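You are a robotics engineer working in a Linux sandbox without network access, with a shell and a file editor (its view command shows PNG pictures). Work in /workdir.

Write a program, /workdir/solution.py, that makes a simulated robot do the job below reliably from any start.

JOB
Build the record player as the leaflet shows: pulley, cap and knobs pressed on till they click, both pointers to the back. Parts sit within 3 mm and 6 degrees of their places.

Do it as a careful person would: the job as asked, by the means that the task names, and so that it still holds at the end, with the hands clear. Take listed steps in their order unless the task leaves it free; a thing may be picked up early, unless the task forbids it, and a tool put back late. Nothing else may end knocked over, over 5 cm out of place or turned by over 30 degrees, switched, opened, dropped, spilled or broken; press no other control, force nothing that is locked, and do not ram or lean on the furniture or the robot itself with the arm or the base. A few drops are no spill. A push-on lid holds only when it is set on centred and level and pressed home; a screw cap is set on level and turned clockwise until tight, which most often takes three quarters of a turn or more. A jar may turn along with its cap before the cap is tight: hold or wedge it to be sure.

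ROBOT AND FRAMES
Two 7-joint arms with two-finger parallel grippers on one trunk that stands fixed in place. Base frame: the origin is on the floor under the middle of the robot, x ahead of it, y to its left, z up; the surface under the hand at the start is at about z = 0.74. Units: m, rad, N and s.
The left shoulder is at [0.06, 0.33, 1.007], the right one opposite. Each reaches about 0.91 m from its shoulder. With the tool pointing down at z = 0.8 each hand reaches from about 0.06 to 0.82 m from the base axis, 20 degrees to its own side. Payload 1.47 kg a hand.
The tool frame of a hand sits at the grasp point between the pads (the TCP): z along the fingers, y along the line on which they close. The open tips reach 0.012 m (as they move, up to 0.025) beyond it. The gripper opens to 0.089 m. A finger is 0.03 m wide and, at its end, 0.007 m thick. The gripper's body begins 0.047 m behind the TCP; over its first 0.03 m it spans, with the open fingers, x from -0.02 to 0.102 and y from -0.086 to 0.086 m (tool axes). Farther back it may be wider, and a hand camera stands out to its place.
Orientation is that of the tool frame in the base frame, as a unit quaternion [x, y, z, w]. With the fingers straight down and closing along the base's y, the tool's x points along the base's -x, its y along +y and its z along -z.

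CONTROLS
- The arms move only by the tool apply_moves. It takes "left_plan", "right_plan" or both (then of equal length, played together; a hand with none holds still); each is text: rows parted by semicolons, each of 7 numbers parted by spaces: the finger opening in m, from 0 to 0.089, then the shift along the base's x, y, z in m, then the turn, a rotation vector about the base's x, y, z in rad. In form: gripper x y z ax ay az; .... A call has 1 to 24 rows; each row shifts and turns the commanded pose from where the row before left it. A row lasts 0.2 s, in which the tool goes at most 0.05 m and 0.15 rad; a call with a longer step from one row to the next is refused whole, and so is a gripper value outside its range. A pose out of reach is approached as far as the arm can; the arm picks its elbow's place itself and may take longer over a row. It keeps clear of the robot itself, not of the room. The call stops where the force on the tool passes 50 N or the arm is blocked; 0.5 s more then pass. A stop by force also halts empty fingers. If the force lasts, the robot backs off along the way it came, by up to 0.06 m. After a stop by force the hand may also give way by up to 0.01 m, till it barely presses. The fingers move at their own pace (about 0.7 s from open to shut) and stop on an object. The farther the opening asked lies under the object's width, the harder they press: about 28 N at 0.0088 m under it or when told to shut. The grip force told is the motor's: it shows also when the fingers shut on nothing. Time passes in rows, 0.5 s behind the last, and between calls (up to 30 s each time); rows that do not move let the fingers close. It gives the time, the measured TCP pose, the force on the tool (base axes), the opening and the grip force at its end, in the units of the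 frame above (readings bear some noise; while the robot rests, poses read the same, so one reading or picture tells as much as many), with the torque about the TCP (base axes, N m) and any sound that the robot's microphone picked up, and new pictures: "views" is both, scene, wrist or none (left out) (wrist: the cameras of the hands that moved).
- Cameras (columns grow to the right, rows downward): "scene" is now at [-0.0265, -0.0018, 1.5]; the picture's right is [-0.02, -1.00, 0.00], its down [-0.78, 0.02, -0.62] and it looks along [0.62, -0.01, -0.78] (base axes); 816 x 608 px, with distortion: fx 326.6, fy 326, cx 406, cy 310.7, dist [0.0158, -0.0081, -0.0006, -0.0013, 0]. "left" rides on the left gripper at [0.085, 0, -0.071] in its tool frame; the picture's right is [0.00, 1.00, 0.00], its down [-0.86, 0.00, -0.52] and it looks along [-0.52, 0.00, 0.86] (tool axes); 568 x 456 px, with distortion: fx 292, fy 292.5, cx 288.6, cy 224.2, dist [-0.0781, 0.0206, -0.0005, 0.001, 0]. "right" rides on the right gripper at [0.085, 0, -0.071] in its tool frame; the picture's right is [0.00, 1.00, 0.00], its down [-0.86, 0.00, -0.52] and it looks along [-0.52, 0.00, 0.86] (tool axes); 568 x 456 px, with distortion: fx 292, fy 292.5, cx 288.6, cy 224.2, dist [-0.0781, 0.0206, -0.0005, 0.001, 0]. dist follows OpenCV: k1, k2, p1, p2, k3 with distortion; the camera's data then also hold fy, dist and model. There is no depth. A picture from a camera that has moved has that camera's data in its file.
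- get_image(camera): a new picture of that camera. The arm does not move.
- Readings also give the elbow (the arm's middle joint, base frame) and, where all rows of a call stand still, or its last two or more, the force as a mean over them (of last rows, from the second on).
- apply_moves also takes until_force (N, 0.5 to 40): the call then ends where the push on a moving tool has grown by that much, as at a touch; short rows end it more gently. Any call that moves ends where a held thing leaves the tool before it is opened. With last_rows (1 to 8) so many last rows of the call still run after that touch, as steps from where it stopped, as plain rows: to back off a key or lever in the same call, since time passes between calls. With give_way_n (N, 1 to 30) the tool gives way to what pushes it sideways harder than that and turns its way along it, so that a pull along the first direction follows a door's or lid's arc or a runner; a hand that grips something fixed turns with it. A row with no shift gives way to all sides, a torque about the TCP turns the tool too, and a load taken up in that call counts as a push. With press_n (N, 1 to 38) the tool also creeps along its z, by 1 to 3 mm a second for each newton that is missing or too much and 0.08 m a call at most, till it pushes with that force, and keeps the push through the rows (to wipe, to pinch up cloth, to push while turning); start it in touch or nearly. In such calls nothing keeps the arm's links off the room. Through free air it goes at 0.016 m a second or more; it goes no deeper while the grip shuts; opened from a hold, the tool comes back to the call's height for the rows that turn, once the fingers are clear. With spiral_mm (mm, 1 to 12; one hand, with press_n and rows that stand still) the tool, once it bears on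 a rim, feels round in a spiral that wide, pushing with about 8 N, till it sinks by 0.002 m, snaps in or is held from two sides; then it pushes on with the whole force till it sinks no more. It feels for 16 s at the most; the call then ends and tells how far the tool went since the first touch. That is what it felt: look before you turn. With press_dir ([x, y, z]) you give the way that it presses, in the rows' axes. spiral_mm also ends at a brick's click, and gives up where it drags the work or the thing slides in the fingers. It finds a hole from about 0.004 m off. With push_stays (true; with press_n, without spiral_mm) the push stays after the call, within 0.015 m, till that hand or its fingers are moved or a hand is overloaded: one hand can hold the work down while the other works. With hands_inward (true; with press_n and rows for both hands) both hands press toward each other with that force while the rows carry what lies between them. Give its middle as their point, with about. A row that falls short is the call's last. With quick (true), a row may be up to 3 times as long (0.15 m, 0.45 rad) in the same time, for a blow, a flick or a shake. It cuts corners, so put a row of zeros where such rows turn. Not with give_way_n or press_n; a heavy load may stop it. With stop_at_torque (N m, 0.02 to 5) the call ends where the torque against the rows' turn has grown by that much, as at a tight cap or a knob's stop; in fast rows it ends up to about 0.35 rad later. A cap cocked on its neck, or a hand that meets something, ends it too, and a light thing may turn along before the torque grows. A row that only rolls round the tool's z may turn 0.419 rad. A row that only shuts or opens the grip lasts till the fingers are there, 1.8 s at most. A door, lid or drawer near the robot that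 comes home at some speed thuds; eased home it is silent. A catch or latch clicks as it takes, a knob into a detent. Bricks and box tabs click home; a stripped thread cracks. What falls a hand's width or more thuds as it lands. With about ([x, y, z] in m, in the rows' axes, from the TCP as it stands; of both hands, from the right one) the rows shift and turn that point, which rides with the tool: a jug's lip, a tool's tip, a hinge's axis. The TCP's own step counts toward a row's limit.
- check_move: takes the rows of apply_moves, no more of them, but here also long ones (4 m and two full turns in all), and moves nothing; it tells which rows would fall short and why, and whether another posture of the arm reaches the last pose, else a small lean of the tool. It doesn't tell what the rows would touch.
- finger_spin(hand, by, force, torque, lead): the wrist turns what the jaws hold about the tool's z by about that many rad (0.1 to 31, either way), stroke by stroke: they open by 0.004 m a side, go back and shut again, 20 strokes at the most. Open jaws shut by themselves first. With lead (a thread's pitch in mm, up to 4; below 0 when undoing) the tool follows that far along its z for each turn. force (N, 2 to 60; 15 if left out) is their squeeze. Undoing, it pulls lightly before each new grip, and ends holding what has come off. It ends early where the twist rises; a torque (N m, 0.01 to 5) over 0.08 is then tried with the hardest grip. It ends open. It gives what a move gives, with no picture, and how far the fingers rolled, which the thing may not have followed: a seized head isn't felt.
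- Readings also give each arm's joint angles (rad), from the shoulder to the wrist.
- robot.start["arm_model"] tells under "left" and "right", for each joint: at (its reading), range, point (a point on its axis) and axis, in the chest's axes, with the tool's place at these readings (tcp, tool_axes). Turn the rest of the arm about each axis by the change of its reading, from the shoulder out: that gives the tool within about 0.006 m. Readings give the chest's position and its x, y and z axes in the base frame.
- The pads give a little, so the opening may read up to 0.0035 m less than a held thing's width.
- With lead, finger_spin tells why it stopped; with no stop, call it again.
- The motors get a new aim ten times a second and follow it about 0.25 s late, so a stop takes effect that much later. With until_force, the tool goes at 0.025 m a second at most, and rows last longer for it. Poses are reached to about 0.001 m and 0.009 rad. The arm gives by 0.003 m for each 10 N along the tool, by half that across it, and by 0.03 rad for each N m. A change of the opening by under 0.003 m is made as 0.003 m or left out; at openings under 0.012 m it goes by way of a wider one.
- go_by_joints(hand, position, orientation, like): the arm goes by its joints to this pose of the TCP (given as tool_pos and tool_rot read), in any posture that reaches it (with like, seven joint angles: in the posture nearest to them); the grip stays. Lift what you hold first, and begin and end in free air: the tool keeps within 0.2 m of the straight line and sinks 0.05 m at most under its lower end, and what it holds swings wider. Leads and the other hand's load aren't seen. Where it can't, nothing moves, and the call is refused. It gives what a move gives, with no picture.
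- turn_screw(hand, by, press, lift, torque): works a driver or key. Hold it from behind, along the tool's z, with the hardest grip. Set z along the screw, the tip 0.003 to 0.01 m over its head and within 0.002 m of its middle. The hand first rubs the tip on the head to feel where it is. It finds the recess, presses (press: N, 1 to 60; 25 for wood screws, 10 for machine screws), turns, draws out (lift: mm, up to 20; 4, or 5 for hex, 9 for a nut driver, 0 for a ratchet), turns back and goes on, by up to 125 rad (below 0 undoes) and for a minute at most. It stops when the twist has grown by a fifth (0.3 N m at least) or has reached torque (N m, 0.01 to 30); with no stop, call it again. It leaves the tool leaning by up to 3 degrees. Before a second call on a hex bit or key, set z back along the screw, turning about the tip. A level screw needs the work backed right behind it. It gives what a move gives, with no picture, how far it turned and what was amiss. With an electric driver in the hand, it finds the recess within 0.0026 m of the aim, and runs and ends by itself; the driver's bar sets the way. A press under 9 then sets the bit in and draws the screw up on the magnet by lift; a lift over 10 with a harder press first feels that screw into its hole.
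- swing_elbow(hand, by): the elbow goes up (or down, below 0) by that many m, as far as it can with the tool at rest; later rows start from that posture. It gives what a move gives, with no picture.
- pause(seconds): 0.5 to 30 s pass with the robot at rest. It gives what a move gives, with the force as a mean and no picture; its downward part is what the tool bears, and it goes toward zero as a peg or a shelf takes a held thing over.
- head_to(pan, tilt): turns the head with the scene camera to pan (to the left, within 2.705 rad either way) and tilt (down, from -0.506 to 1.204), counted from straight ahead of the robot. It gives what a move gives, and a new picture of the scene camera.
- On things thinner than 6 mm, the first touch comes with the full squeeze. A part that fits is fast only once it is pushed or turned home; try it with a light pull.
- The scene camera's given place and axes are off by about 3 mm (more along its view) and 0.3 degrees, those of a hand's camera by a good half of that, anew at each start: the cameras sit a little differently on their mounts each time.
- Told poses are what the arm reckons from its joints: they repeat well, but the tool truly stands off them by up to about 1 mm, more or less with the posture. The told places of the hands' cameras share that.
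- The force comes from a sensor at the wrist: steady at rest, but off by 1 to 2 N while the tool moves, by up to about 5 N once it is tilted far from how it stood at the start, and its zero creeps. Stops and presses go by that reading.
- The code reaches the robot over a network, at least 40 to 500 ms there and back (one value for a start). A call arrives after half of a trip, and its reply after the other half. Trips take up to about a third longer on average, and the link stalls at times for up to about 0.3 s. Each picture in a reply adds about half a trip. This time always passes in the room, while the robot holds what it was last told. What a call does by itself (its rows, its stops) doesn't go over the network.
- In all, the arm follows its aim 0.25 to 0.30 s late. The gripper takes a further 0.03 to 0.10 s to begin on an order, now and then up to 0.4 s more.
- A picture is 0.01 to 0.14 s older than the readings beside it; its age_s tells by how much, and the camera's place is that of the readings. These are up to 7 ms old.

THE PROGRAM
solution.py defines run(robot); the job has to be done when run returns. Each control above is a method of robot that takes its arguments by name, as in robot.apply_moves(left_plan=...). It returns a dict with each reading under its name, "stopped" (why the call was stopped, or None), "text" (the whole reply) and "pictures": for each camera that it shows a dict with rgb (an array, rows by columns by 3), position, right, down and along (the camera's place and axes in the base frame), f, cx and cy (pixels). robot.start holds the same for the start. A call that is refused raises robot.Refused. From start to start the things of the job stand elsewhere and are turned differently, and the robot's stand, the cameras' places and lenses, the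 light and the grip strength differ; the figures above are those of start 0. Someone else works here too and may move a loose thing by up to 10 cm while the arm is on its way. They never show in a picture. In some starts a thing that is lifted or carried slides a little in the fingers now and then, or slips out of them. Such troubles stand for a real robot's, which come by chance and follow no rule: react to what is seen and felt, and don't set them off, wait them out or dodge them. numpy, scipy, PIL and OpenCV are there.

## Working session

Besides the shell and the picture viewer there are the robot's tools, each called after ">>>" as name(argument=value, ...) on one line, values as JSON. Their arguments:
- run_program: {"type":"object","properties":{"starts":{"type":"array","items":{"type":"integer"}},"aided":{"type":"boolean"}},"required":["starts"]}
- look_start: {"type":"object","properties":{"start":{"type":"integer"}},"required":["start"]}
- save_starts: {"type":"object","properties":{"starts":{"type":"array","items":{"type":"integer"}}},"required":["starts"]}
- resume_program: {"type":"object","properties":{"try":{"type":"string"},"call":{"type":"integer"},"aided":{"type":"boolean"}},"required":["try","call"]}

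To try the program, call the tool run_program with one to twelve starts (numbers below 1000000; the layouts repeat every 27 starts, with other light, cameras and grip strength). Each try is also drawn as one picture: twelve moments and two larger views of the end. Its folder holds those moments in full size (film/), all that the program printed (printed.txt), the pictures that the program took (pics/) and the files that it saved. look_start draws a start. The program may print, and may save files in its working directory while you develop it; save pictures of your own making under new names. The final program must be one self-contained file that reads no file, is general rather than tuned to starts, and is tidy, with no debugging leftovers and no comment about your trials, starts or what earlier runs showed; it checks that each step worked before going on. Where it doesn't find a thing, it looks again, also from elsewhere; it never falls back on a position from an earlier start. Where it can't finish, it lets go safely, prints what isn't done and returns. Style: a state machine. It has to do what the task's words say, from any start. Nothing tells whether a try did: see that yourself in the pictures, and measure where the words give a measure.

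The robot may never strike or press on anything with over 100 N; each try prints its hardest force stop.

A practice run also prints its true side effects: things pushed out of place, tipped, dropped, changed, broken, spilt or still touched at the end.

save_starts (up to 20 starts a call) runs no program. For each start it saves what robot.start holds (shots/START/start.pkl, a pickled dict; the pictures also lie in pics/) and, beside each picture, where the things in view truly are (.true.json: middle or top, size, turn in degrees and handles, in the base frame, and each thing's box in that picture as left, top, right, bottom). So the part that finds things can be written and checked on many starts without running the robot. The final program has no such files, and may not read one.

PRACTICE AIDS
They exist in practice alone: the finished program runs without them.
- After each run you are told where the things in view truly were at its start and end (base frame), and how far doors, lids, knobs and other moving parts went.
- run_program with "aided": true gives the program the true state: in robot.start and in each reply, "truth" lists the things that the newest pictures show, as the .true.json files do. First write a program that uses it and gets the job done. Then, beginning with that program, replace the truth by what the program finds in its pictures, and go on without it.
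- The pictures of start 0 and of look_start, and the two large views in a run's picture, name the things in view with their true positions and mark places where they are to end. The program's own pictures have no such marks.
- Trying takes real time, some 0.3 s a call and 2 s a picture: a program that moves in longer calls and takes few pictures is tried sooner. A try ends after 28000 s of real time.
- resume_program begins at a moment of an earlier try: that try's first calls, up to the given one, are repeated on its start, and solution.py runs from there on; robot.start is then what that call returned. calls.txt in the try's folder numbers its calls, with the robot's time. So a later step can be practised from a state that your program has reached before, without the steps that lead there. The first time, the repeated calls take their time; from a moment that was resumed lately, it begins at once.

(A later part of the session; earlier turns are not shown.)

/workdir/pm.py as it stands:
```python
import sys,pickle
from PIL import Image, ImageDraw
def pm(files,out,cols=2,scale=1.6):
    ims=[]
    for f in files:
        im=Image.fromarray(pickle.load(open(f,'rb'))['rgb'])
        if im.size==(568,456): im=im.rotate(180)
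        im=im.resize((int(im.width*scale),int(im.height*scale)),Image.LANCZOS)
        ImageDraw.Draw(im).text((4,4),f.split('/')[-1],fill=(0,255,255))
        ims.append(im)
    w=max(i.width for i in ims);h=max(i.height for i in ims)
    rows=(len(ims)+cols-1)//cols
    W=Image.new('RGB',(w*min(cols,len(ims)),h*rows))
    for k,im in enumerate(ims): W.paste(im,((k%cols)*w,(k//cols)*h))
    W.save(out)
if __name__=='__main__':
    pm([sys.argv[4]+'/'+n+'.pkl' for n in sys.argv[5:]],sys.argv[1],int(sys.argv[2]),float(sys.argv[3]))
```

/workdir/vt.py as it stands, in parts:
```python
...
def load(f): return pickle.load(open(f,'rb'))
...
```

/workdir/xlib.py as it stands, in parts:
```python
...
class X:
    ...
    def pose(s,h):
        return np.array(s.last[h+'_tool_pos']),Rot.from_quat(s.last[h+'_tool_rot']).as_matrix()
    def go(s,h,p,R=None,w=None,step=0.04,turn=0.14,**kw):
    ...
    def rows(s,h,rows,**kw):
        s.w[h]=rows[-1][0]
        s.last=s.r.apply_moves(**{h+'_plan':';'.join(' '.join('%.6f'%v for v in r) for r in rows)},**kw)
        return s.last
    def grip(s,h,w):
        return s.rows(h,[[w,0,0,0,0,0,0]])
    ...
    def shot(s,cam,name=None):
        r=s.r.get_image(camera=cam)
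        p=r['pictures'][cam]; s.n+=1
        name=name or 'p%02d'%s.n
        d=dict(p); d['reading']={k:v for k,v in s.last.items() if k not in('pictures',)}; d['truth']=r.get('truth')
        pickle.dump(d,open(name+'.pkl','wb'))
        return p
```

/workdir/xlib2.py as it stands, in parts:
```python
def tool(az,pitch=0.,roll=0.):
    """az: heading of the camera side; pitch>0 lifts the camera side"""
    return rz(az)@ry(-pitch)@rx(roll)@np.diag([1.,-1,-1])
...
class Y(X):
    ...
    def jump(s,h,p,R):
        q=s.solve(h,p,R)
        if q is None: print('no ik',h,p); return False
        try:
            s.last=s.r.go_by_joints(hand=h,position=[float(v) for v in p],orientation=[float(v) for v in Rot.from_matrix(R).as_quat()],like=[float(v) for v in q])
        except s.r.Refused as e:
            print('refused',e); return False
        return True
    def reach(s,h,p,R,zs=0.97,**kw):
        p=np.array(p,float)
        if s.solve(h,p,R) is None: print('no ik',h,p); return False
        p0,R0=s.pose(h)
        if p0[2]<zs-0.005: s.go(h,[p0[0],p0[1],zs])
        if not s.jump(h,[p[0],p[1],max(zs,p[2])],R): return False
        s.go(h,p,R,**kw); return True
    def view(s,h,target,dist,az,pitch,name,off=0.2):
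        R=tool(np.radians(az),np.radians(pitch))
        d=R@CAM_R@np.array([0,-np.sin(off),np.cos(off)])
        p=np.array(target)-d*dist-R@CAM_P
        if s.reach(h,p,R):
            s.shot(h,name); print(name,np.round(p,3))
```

View /workdir/v/a.png

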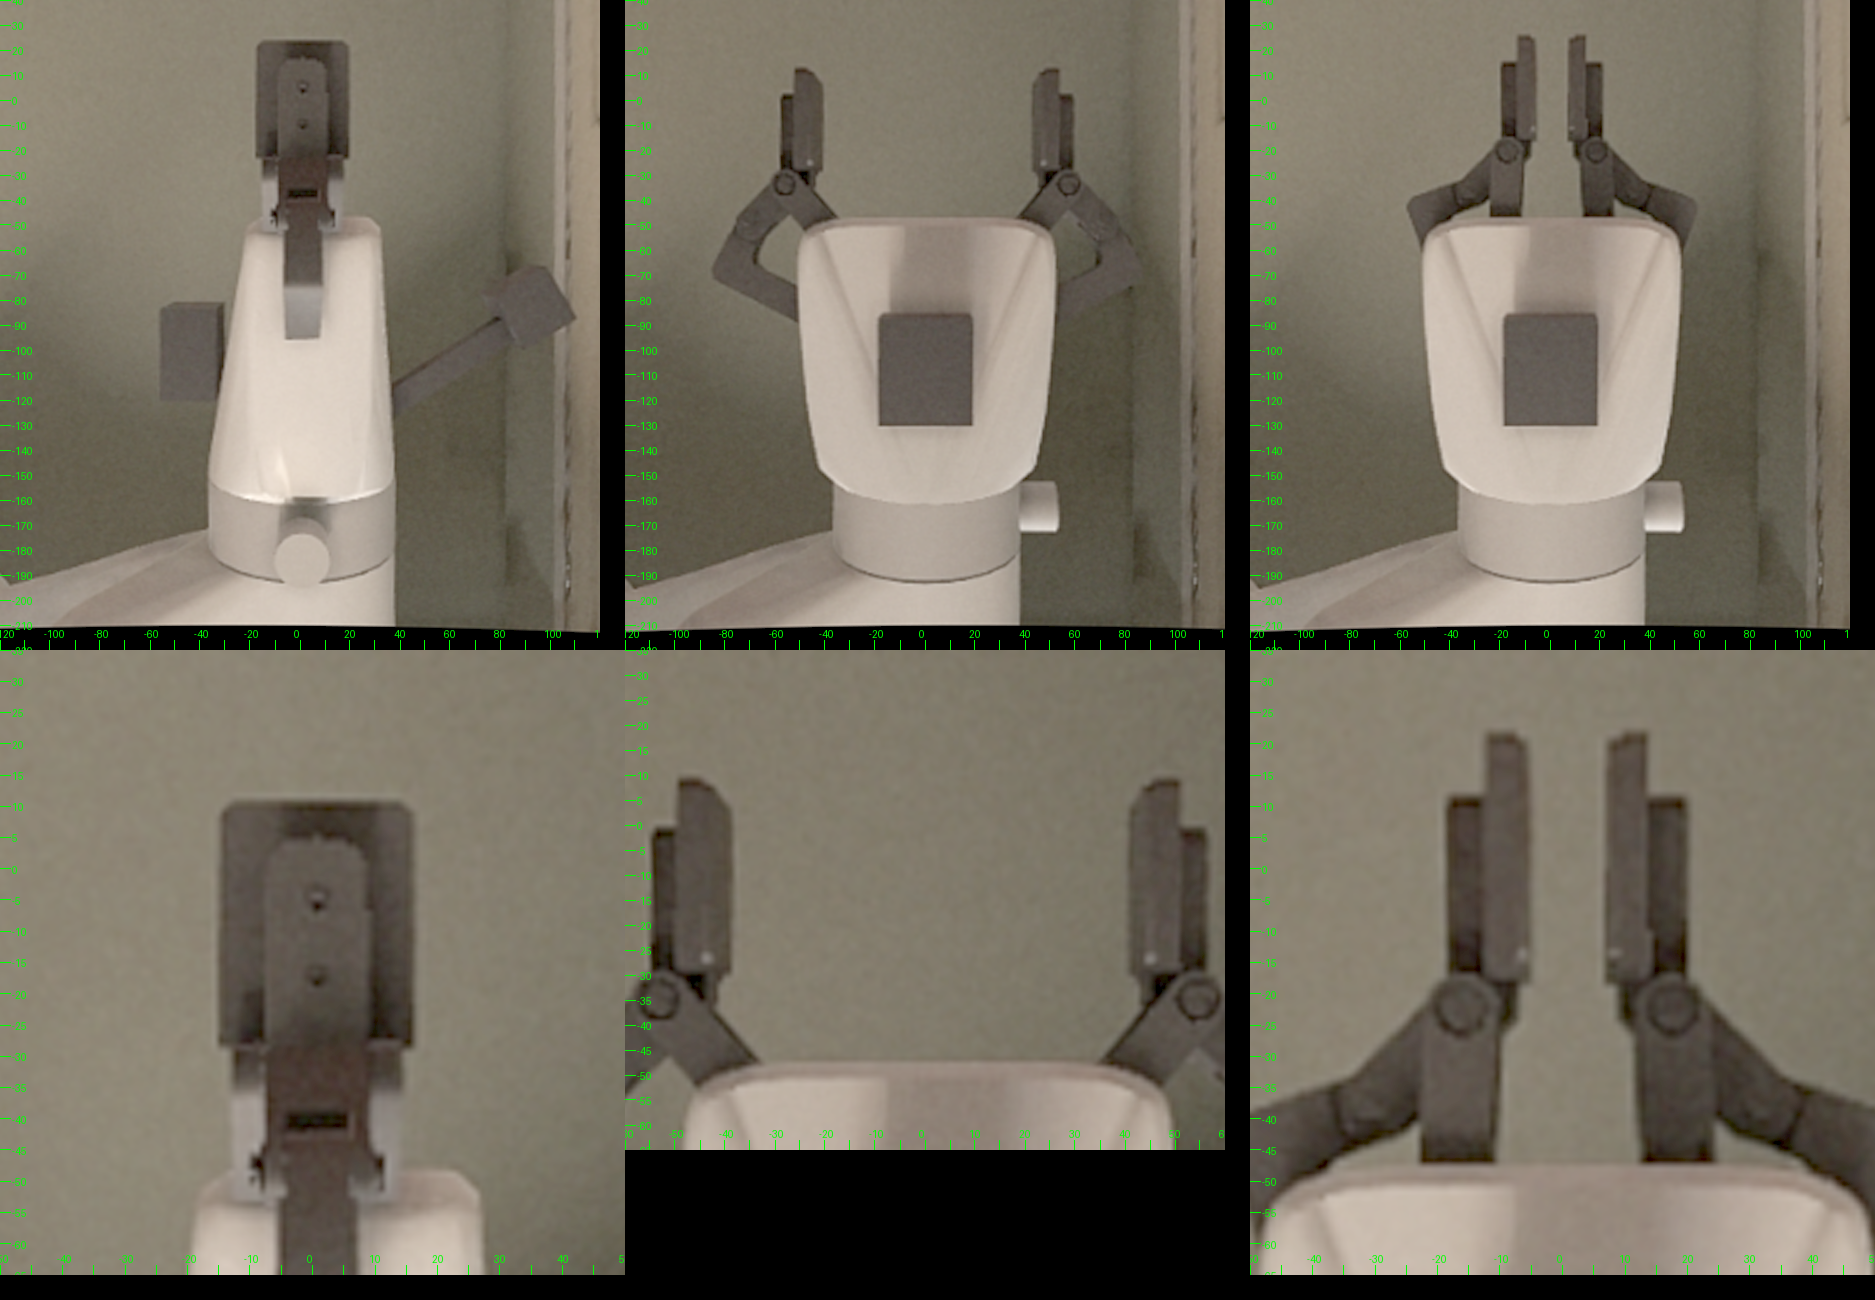

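```bash
cd /workdir; cat >> xlib2.py <<'E'
def tipz(w): return 0.012+np.sqrt(0.0547**2-(0.035-(0.089-w)/2)**2)-0.04204
OFF={'left':np.array([1.3,0.9,0.1])*1e-3,'right':np.array([-0.7,-0.9,-0.1])*1e-3}
class W(Y):
    def __init__(s,robot):
        if 'arm_model' not in robot.start:
            robot.start['arm_model']=pickle.load(open('/workdir/shots/23/start.pkl','rb'))['arm_model']
        Y.__init__(s,robot)
    def say(s,h,tag=''):
        r=s.last; extra=[l for l in r['text'].split('\n') if not l.startswith(('left_','right_','chest','head','time_s')) and 'allow a turn' not in l]
        print(tag,'t=%.1f'%r['time_s'],'p',r[h+'_tool_pos'],'F',r[h+'_contact_force'],'T',r[h+'_torque'],'w',r[h+'_width'],r[h+'_finger_force'],r['stopped'],extra,flush=True)
    def tcp(s,h,point,R,u,v,w):
        """tool position that has the true point at pad place (u, v behind the tip)"""
        return np.array(point)-OFF[h]-R@np.array([u,0,tipz(w)-v])
    def truth(s,name):
        r=s.r.get_image(camera='scene')
        for t in r['truth']['things'] if isinstance(r['truth'],dict) else r['truth']:
            if t['name'] in name: print('   TRUE',t['name'],t['centre'],t['yaw'],t['tilt'])
    def down(s,h,d,f,step=0.003,**kw):
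        n=int(np.ceil(d/step)); return s.rows(h,[[s.w[h],0,0,-d/n,0,0,0]]*n,until_force=f,**kw)
    def up(s,h,d):
        p,R=s.pose(h); return s.go(h,p+[0,0,d])
E
cat > e4.py <<'E'
def run(robot):
    x=W(robot); h='right'; rad=np.radians
    x.jump('left',[0.25,0.5,1.1],tool(0))
    x.grip(h,0.022)
    x.reach(h,[0.48,-0.27,0.79],tool(rad(90)))
    x.down(h,0.03,3); x.say(h,'touch board'); x.up(h,0.03)
    a=np.array([np.cos(rad(153)),np.sin(rad(153)),0]); c=np.array([0.5515,-0.273,0.7574])-0.003*a
    R=tool(rad(153)); p=x.tcp(h,c,R,-0.012,0.0053,0.013)
    x.reach(h,p+[0,0,0.02],R); x.shot(h,'pre'); x.go(h,p); x.say(h,'down'); x.grip(h,0.0); x.say(h,'closed'); x.shot(h,'held')
    x.up(h,0.05); x.say(h,'lifted'); x.shot(h,'held2')
    R=tool(rad(45),rad(82)); p=x.tcp(h,[0.40,-0.135,0.811+0.007],R,-0.012,0.0053,0.013)
    x.reach(h,p+[0,0,0.015],R); x.shot(h,'held3'); x.down(h,0.03,2); x.say(h,'set down'); print(p)
    x.grip(h,0.022); x.shot(h,'let'); x.up(h,0.05); x.truth(['motor pulley'])
    x.view(h,[0.40,-0.135,0.82],0.12,0,0,'st')
E
cat kin.py xlib.py xlib2.py e4.py > solution.py
```

```text
(no output)
```

>>> run_program(starts=[23], aided=true)

```text
start 23: the program ran to its end; ended at 36 s after 26 calls; force stops 0; side effects: none; picture: runs/007_start23/film.png
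truly, at the start (base frame, m): idler wheel middle [0.601, -0.227, 0.755], turned -16.0 degrees; platter middle [0.491, 0.308, 0.77], turned -77.0 degrees; pickup arm middle [0.347, -0.377, 0.761], turned 66.0 degrees; counterweight middle [0.547, -0.429, 0.75], turned 3.0 degrees; motor pulley middle [0.551, -0.273, 0.757], turned 152.0 degrees; idler cap middle [0.308, 0.045, 0.756], turned -6.0 degrees; pointer knob middle [0.309, 0.28, 0.76], turned -19.0 degrees; pointer knob middle [0.263, 0.128, 0.751], turned 91.0 degrees; record player plinth middle [0.477, -0.025, 0.804], turned -90.0 degrees; grey job board middle [0.447, -0.025, 0.759], turned -90.0 degrees; record player leaflet middle [0.807, -0.04, 0.873], turned -96.0 degrees
truly, at the end (base frame, m): idler wheel middle [0.601, -0.227, 0.755], turned -16.0 degrees; platter middle [0.491, 0.308, 0.77], turned -77.0 degrees; pickup arm middle [0.347, -0.377, 0.761], turned 66.0 degrees; counterweight middle [0.547, -0.429, 0.75], turned 3.0 degrees; motor pulley middle [0.552, -0.273, 0.757], turned 139.0 degrees; idler cap middle [0.308, 0.045, 0.756], turned -6.0 degrees; pointer knob middle [0.309, 0.28, 0.76], turned -19.0 degrees; pointer knob middle [0.263, 0.128, 0.751], turned 91.0 degrees; record player plinth middle [0.477, -0.025, 0.804], turned -90.0 degrees; grey job board middle [0.447, -0.025, 0.759], turned -90.0 degrees
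touch board t=13.4 p [0.4794, -0.27, 0.7767] F [0.3, 0.1, 0.5] T [-0.01, 0.04, 0.01] w 0.0216 0.1 stopped in row 6 (right hand): the force on the tool changed by as much as was asked; the commanded pose now lies on the row's line, as far along as the tool got ["stopped in row 6 (right hand): the force on the tool changed by as much as was asked; the commanded pose now lies on the row's line, as far along as the tool got"]
down t=20.8 p [0.5443, -0.2676, 0.7767] F [0.2, -0.6, 1.2] T [-0.03, 0.07, -0.01] w 0.0216 0.2 None []
closed t=21.9 p [0.5439, -0.2678, 0.7767] F [0.2, 0.2, 0.2] T [-0.01, 0.01, 0.0] w 0.0128 21.5 None []
lifted t=23.2 p [0.5436, -0.2676, 0.8265] F [0.2, 0.1, -0.1] T [0.0, 0.03, 0.0] w 0.0128 21.9 None []
refused it found no way there; nothing moved
set down t=27.9 p [0.5443, -0.2682, 0.9404] F [0.2, -0.2, -0.1] T [0.03, 0.03, 0.0] w 0.0128 21.4 None []
[ 0.38838221 -0.14641779  0.83266615]
   TRUE motor pulley [0.552, -0.273, 0.757] 139.0 90
st [ 0.355 -0.135  0.862]
```

```bash
cd /workdir; cat runs/007_start23/calls.txt | head -20; cat > e4.py <<'E'
def run(robot):
    x=W(robot); h='right'; rad=np.radians; x.w[h]=0
    R=tool(rad(80),rad(82)); p=x.tcp(h,[0.495,-0.14,0.811+0.007],R,-0.012,0.0053,0.013)
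    assert x.reach(h,p+[0,0,0.015],R); x.shot(h,'held3'); x.down(h,0.03,2,0.002); x.say(h,'set down'); print(p)
    x.grip(h,0.022); x.shot(h,'let'); x.up(h,0.05); x.truth(['motor pulley'])
    x.grip(h,0.089)
    x.view(h,[0.495,-0.14,0.82],0.15,0,0,'st')
E
cat kin.py xlib.py xlib2.py e4.py > solution.py
```

```text
1 2.8 s go_by_joints
2 4.3 s apply_moves
3 9.8 s go_by_joints
4 11.5 s apply_moves
5 13.4 s apply_moves
6 14.3 s apply_moves
7 16.0 s apply_moves
8 18.1 s go_by_joints
9 19.8 s apply_moves
10 19.9 s get_image
11 20.8 s apply_moves
12 21.9 s apply_moves
13 22.0 s get_image
14 23.2 s apply_moves
15 23.4 s get_image
16 24.9 s apply_moves
17 25.1 s get_image
18 27.9 s apply_moves
19 28.9 s apply_moves
20 29.0 s get_image
```

>>> resume_program(try="runs/007_start23", call=16, aided=true)

```text
start 23: the program ran to its end; ended at 42 s after 13 calls; force stops 0; side effects: none; picture: runs/008_start23/film.png
truly, at the start (base frame, m): idler wheel middle [0.601, -0.227, 0.755], turned -16.0 degrees; platter middle [0.491, 0.308, 0.77], turned -77.0 degrees; pickup arm middle [0.347, -0.377, 0.761], turned 66.0 degrees; counterweight middle [0.547, -0.429, 0.75], turned 3.0 degrees; motor pulley middle [0.551, -0.273, 0.757], turned 152.0 degrees; idler cap middle [0.308, 0.045, 0.756], turned -6.0 degrees; pointer knob middle [0.309, 0.28, 0.76], turned -19.0 degrees; pointer knob middle [0.263, 0.128, 0.751], turned 91.0 degrees; record player plinth middle [0.477, -0.025, 0.804], turned -90.0 degrees; grey job board middle [0.447, -0.025, 0.759], turned -90.0 degrees; record player leaflet middle [0.807, -0.04, 0.873], turned -96.0 degrees
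truly, at the end (base frame, m): idler wheel middle [0.601, -0.227, 0.755], turned -16.0 degrees; platter middle [0.491, 0.308, 0.77], turned -77.0 degrees; pickup arm middle [0.347, -0.377, 0.761], turned 66.0 degrees; counterweight middle [0.547, -0.429, 0.75], turned 3.0 degrees; motor pulley middle [0.494, -0.14, 0.82], turned -101.0 degrees; idler cap middle [0.308, 0.045, 0.756], turned -6.0 degrees; pointer knob middle [0.309, 0.28, 0.76], turned -19.0 degrees; pointer knob middle [0.263, 0.128, 0.751], turned 91.0 degrees; record player plinth middle [0.477, -0.025, 0.804], turned -90.0 degrees; grey job board middle [0.447, -0.025, 0.759], turned -90.0 degrees; record player leaflet middle [0.807, -0.04, 0.873], turned -96.0 degrees
set down t=31.7 p [0.4925, -0.1557, 0.8336] F [-0.9, 0.4, 0.3] T [0.05, -0.03, -0.08] w 0.0128 21.9 stopped in row 9 (right hand): the force on the tool changed by as much as was asked; the commanded pose now lies on the row's line, as far along as the tool got ["stopped in row 9 (right hand): the force on the tool changed by as much as was asked; the commanded pose now lies on the row's line, as far along as the tool got"]
[ 0.49267505 -0.15625534  0.83266615]
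   TRUE motor pulley [0.494, -0.14, 0.82] -101.0 0
st [ 0.46 -0.14  0.89]
```

```bash
cd /workdir; cp runs/007_start23/{pre,held,held2}.pkl runs/008_start23/; python3 pm.py v/a.png 3 1.1 runs/008_start23 pre held held2 held3 let st; cat runs/008_start23/calls.txt | tail -14
```

```text
16 24.9 s apply_moves
17 27.5 s go_by_joints
18 29.1 s apply_moves
19 29.2 s get_image
20 31.7 s apply_moves
21 32.8 s apply_moves
22 32.9 s get_image
23 34.0 s apply_moves
24 34.1 s get_image
25 35.6 s apply_moves
26 36.9 s apply_moves
27 41.1 s go_by_joints
28 42.2 s apply_moves
29 42.3 s get_image
```

View /workdir/v/a.png

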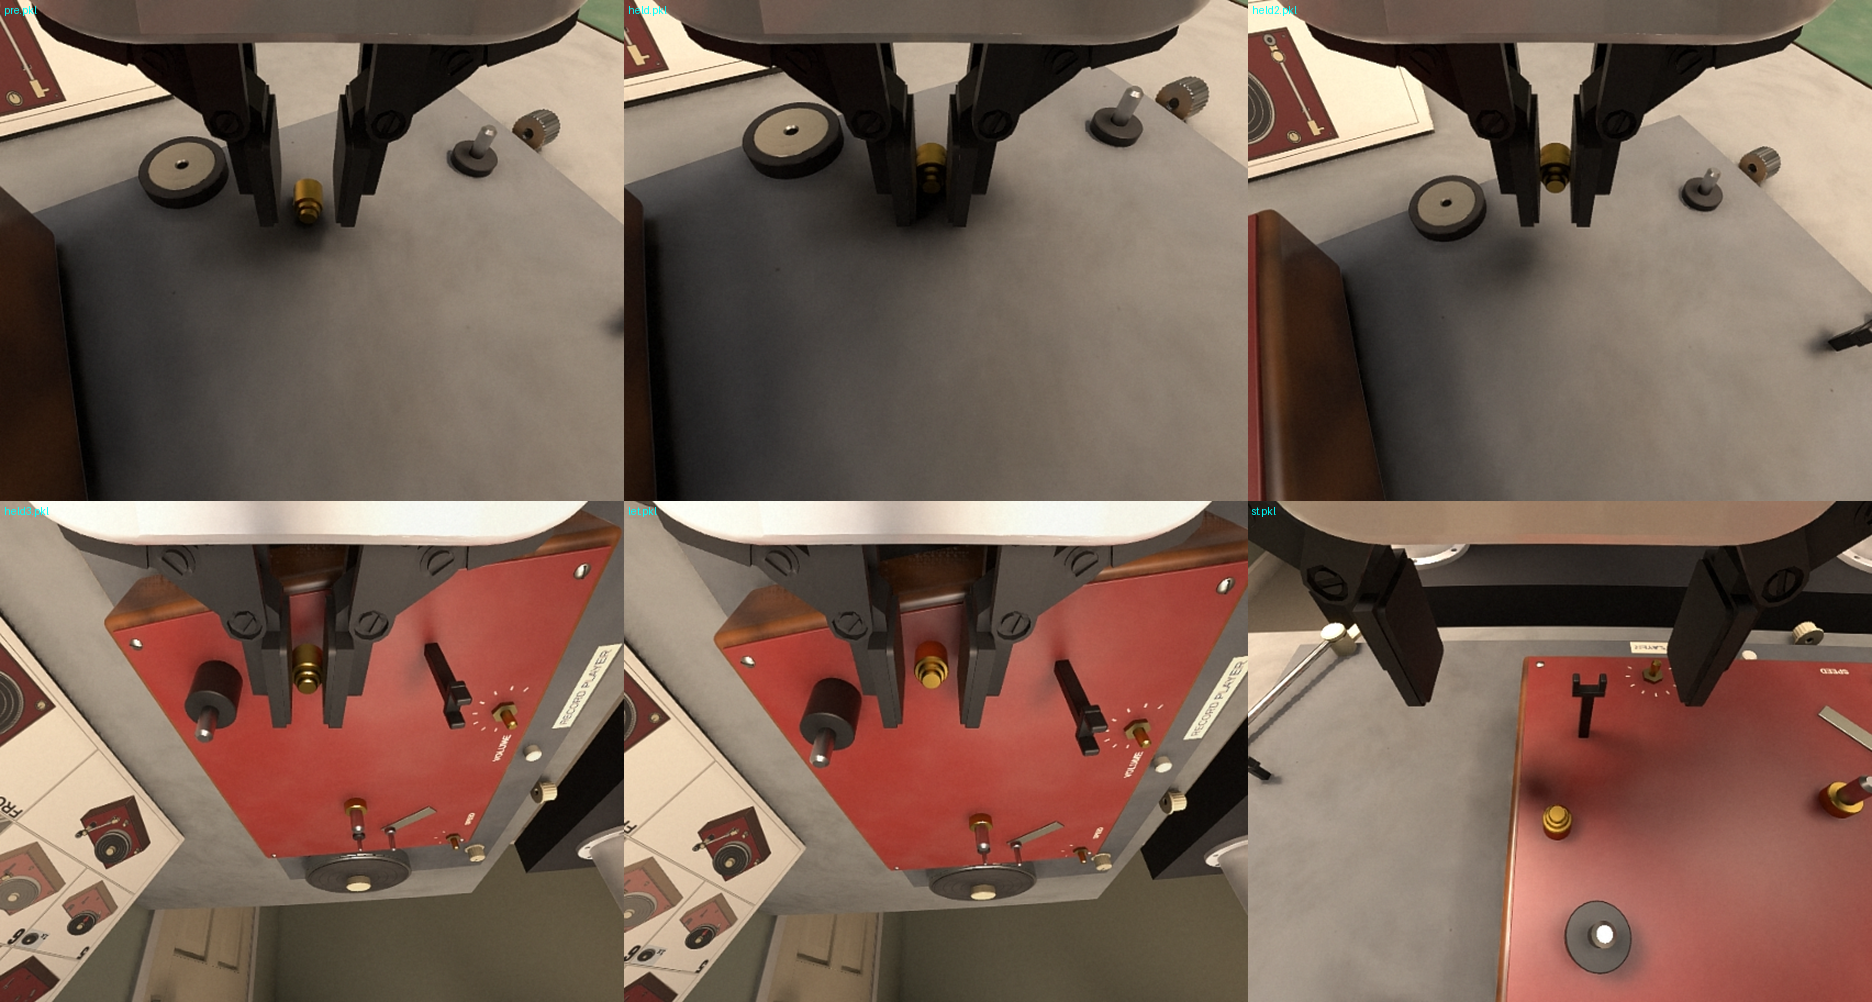

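```bash
cd /workdir; cat > e4.py <<'E'
def run(robot):
    x=W(robot); h='right'; rad=np.radians
    x.grip(h,0.024)
    R=tool(rad(0)); p=x.tcp(h,[0.4942,-0.14,0.811],R,0,-0.002,0.013)
    x.go(h,p+[0,0,0.06],R); x.go(h,p+[0,0,0.02],R); x.shot(h,'pre'); x.go(h,p); x.say(h,'down'); x.grip(h,0); x.say(h,'closed'); x.up(h,0.07); x.shot(h,'held')
    R=tool(rad(45)); p=x.tcp(h,[0.482,0.068,0.827],R,0,-0.002,0.013)
    x.go(h,p+[0,0,0.05],R); x.go(h,p+[0,0,0.004],R); x.shot(h,'hover'); print('level',p)
    for o in ((3,0),(2,0),(1.3,0),(0,0),(-1.3,0),(-2,0),(0,2),(0,-2)):
        q=p+R@np.array([o[0],o[1],0])*1e-3
        x.go(h,q+[0,0,0.003],R); x.go(h,q+[0,0,0.003],R); x.say(h,'  over %s'%(o,)); x.down(h,0.012,3,0.0015); x.say(h,'  probe depth %.1f'%(1e3*(p[2]-x.pose(h)[0][2])))
        p1=x.pose(h)[0]; x.go(h,[p1[0],p1[1],p[2]+0.003])
    x.shot(h,'after')
    x.go(h,p+[0,0,0.003],R); x.down(h,0.012,3,0.0015); x.say(h,'in')
    for k in range(8):
        x.rows(h,[[0,0,0,-0.0015,0,0,0]]); x.say(h,'press depth %.1f'%(1e3*(p[2]-x.pose(h)[0][2])))
        if x.last[h+'_contact_force'][2]>30: break
    x.truth(['motor pulley']); x.shot(h,'pressed')
E
cat kin.py xlib.py xlib2.py e4.py > solution.py
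```

```text
(no output)
```

>>> resume_program(try="runs/008_start23", call=29, aided=true)

```text
start 23: the program ran to its end; ended at 98 s after 56 calls; force stops 0; side effects: player pulley is still touched; picture: runs/009_start23/film.png
truly, at the start (base frame, m): idler wheel middle [0.601, -0.227, 0.755], turned -16.0 degrees; platter middle [0.491, 0.308, 0.77], turned -77.0 degrees; pickup arm middle [0.347, -0.377, 0.761], turned 66.0 degrees; counterweight middle [0.547, -0.429, 0.75], turned 3.0 degrees; motor pulley middle [0.551, -0.273, 0.757], turned 152.0 degrees; idler cap middle [0.308, 0.045, 0.756], turned -6.0 degrees; pointer knob middle [0.309, 0.28, 0.76], turned -19.0 degrees; pointer knob middle [0.263, 0.128, 0.751], turned 91.0 degrees; record player plinth middle [0.477, -0.025, 0.804], turned -90.0 degrees; grey job board middle [0.447, -0.025, 0.759], turned -90.0 degrees; record player leaflet middle [0.807, -0.04, 0.873], turned -96.0 degrees
truly, at the end (base frame, m): idler wheel middle [0.601, -0.227, 0.755], turned -16.0 degrees; platter middle [0.491, 0.308, 0.77], turned -77.0 degrees; pickup arm middle [0.347, -0.377, 0.761], turned 66.0 degrees; counterweight middle [0.547, -0.429, 0.75], turned 3.0 degrees; motor pulley middle [0.483, 0.07, 0.835], turned -45.0 degrees; idler cap middle [0.308, 0.045, 0.756], turned -6.0 degrees; pointer knob middle [0.309, 0.28, 0.76], turned -19.0 degrees; pointer knob middle [0.263, 0.128, 0.751], turned 91.0 degrees; record player plinth middle [0.477, -0.025, 0.804], turned -90.0 degrees; grey job board middle [0.447, -0.025, 0.759], turned -90.0 degrees; record player leaflet middle [0.807, -0.04, 0.873], turned -96.0 degrees
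.04, 0.01] w 0.0132 22.0 None []
  over (0, 2) t=81.2 p [0.4842, 0.0668, 0.8563] F [0.1, 0.1, -0.4] T [-0.02, 0.02, 0.0] w 0.0132 21.6 None []
  probe depth 0.4 t=82.8 p [0.4845, 0.0674, 0.8533] F [0.1, 0.1, 0.0] T [-0.02, 0.02, 0.01] w 0.0132 22.3 stopped in row 5 (right hand): the force on the tool changed by as much as was asked; the commanded pose now lies on the row's line, as far along as the tool got ["stopped in row 5 (right hand): the force on the tool changed by as much as was asked; the commanded pose now lies on the row's line, as far along as the tool got"]
  over (0, -2) t=85.3 p [0.4816, 0.0704, 0.8565] F [0.1, 0.1, -0.2] T [0.0, 0.01, 0.0] w 0.0132 21.7 None []
  probe depth 0.4 t=87.0 p [0.4812, 0.0706, 0.8533] F [0.1, 0.0, 0.3] T [-0.03, 0.04, 0.01] w 0.0132 22.3 stopped in row 5 (right hand): the force on the tool changed by as much as was asked; the commanded pose now lies on the row's line, as far along as the tool got ["stopped in row 5 (right hand): the force on the tool changed by as much as was asked; the commanded pose now lies on the row's line, as far along as the tool got"]
in t=90.6 p [0.4832, 0.0698, 0.8531] F [0.0, 0.0, 0.1] T [-0.04, 0.04, 0.0] w 0.0132 21.5 stopped in row 5 (right hand): the force on the tool changed by as much as was asked; the commanded pose now lies on the row's line, as far along as the tool got ["stopped in row 5 (right hand): the force on the tool changed by as much as was asked; the commanded pose now lies on the row's line, as far along as the tool got"]
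press depth 0.6 t=91.4 p [0.4832, 0.0698, 0.8531] F [-0.5, -0.4, 2.1] T [-0.06, 0.04, 0.01] w 0.0132 21.7 None []
press depth 0.6 t=92.3 p [0.4832, 0.0698, 0.8531] F [-1.7, -1.7, 5.6] T [-0.08, 0.09, 0.0] w 0.0132 22.1 None []
press depth 0.7 t=93.1 p [0.4832, 0.0697, 0.853] F [-2.4, -2.6, 7.4] T [-0.07, 0.1, 0.01] w 0.0132 21.9 None []
press depth 0.8 t=94.0 p [0.4832, 0.0698, 0.8529] F [-3.3, -3.4, 10.2] T [-0.14, 0.15, 0.0] w 0.0132 22.2 None []
press depth 1.1 t=94.9 p [0.4833, 0.0699, 0.8526] F [-3.9, -3.9, 11.7] T [-0.15, 0.16, -0.01] w 0.0132 22.0 None []
press depth 1.9 t=95.7 p [0.4833, 0.0701, 0.8518] F [-2.4, -2.3, 12.1] T [-0.1, 0.19, 0.0] w 0.0128 21.8 None []
press depth 2.2 t=96.6 p [0.4835, 0.0702, 0.8515] F [-3.6, -4.5, 14.5] T [-0.18, 0.16, 0.0] w 0.0128 22.1 None []
press depth 2.4 t=97.4 p [0.4835, 0.0702, 0.8513] F [-3.6, -4.2, 15.5] T [-0.14, 0.15, -0.01] w 0.0128 21.6 None []
   TRUE motor pulley [0.483, 0.07, 0.835] -45.0 7
```

```bash
cd /workdir; cut -c1-190 runs/009_start23/printed.txt
```

```text
down t=46.6 p [0.4954, -0.1395, 0.8376] F [0.4, 0.0, 0.1] T [0.01, 0.05, 0.0] w 0.0236 0.1 None []
closed t=47.6 p [0.4952, -0.1396, 0.8373] F [0.2, 0.0, -0.1] T [0.0, 0.03, 0.0] w 0.0136 22.1 None []
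level [0.4827     0.0689     0.85367767]
  over (3, 0) t=53.8 p [0.4851, 0.0709, 0.8571] F [0.1, 0.3, -0.4] T [-0.04, 0.03, 0.0] w 0.0136 22.0 None []
  probe depth 0.5 t=55.3 p [0.4853, 0.0709, 0.8532] F [0.3, 0.3, 0.3] T [-0.02, 0.03, 0.0] w 0.0136 22.2 stopped in row 4 (right hand): the force on the tool changed by as much as was asked;
  over (2, 0) t=57.9 p [0.4841, 0.0709, 0.8572] F [0.3, 0.0, -0.4] T [0.0, 0.04, -0.01] w 0.0136 22.0 None []
  probe depth 0.4 t=59.6 p [0.4842, 0.0712, 0.8533] F [0.1, -0.1, 0.5] T [-0.03, 0.06, 0.0] w 0.0136 21.3 stopped in row 5 (right hand): the force on the tool changed by as much as was asked
  over (1.3, 0) t=62.2 p [0.4833, 0.0697, 0.8566] F [0.2, 0.2, -0.3] T [-0.02, 0.03, 0.0] w 0.0136 21.8 None []
  probe depth 2.0 t=64.0 p [0.4832, 0.0693, 0.8517] F [-0.1, -0.1, -0.1] T [-0.02, 0.01, 0.01] w 0.0136 21.8 stopped in row 6 (right hand): the force on the tool changed by as much as was as
  over (0, 0) t=66.6 p [0.4821, 0.0683, 0.857] F [0.1, 0.3, -0.5] T [-0.04, 0.02, 0.0] w 0.0136 22.5 None []
  probe depth 9.3 t=68.9 p [0.4828, 0.0687, 0.8444] F [0.3, 0.0, -0.2] T [0.02, 0.03, 0.01] w 0.0136 22.2 None []
  over (-1.3, 0) t=71.6 p [0.4816, 0.0675, 0.8571] F [0.0, 0.1, -0.3] T [-0.02, 0.01, 0.0] w 0.0132 21.9 None []
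  probe depth 6.0 t=73.8 p [0.4821, 0.0682, 0.8477] F [1.0, 1.2, -0.3] T [0.01, 0.03, 0.0] w 0.0132 21.6 stopped in row 8 (right hand): the force on the tool changed by as much as was asked;
  over (-2, 0) t=76.4 p [0.4821, 0.0676, 0.8568] F [0.4, -0.1, -0.3] T [0.01, 0.06, 0.0] w 0.0132 21.9 None []
  probe depth 9.1 t=78.6 p [0.4822, 0.0682, 0.8446] F [0.6, 0.6, -0.5] T [-0.02, 0.04, 0.01] w 0.0132 22.0 None []
  over (0, 2) t=81.2 p [0.4842, 0.0668, 0.8563] F [0.1, 0.1, -0.4] T [-0.02, 0.02, 0.0] w 0.0132 21.6 None []
  probe depth 0.4 t=82.8 p [0.4845, 0.0674, 0.8533] F [0.1, 0.1, 0.0] T [-0.02, 0.02, 0.01] w 0.0132 22.3 stopped in row 5 (right hand): the force on the tool changed by as much as was asked
  over (0, -2) t=85.3 p [0.4816, 0.0704, 0.8565] F [0.1, 0.1, -0.2] T [0.0, 0.01, 0.0] w 0.0132 21.7 None []
  probe depth 0.4 t=87.0 p [0.4812, 0.0706, 0.8533] F [0.1, 0.0, 0.3] T [-0.03, 0.04, 0.01] w 0.0132 22.3 stopped in row 5 (right hand): the force on the tool changed by as much as was asked
in t=90.6 p [0.4832, 0.0698, 0.8531] F [0.0, 0.0, 0.1] T [-0.04, 0.04, 0.0] w 0.0132 21.5 stopped in row 5 (right hand): the force on the tool changed by as much as was asked; the commanded 
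press depth 0.6 t=91.4 p [0.4832, 0.0698, 0.8531] F [-0.5, -0.4, 2.1] T [-0.06, 0.04, 0.01] w 0.0132 21.7 None []
press depth 0.6 t=92.3 p [0.4832, 0.0698, 0.8531] F [-1.7, -1.7, 5.6] T [-0.08, 0.09, 0.0] w 0.0132 22.1 None []
press depth 0.7 t=93.1 p [0.4832, 0.0697, 0.853] F [-2.4, -2.6, 7.4] T [-0.07, 0.1, 0.01] w 0.0132 21.9 None []
press depth 0.8 t=94.0 p [0.4832, 0.0698, 0.8529] F [-3.3, -3.4, 10.2] T [-0.14, 0.15, 0.0] w 0.0132 22.2 None []
press depth 1.1 t=94.9 p [0.4833, 0.0699, 0.8526] F [-3.9, -3.9, 11.7] T [-0.15, 0.16, -0.01] w 0.0132 22.0 None []
press depth 1.9 t=95.7 p [0.4833, 0.0701, 0.8518] F [-2.4, -2.3, 12.1] T [-0.1, 0.19, 0.0] w 0.0128 21.8 None []
press depth 2.2 t=96.6 p [0.4835, 0.0702, 0.8515] F [-3.6, -4.5, 14.5] T [-0.18, 0.16, 0.0] w 0.0128 22.1 None []
press depth 2.4 t=97.4 p [0.4835, 0.0702, 0.8513] F [-3.6, -4.2, 15.5] T [-0.14, 0.15, -0.01] w 0.0128 21.6 None []
   TRUE motor pulley [0.483, 0.07, 0.835] -45.0 7
```

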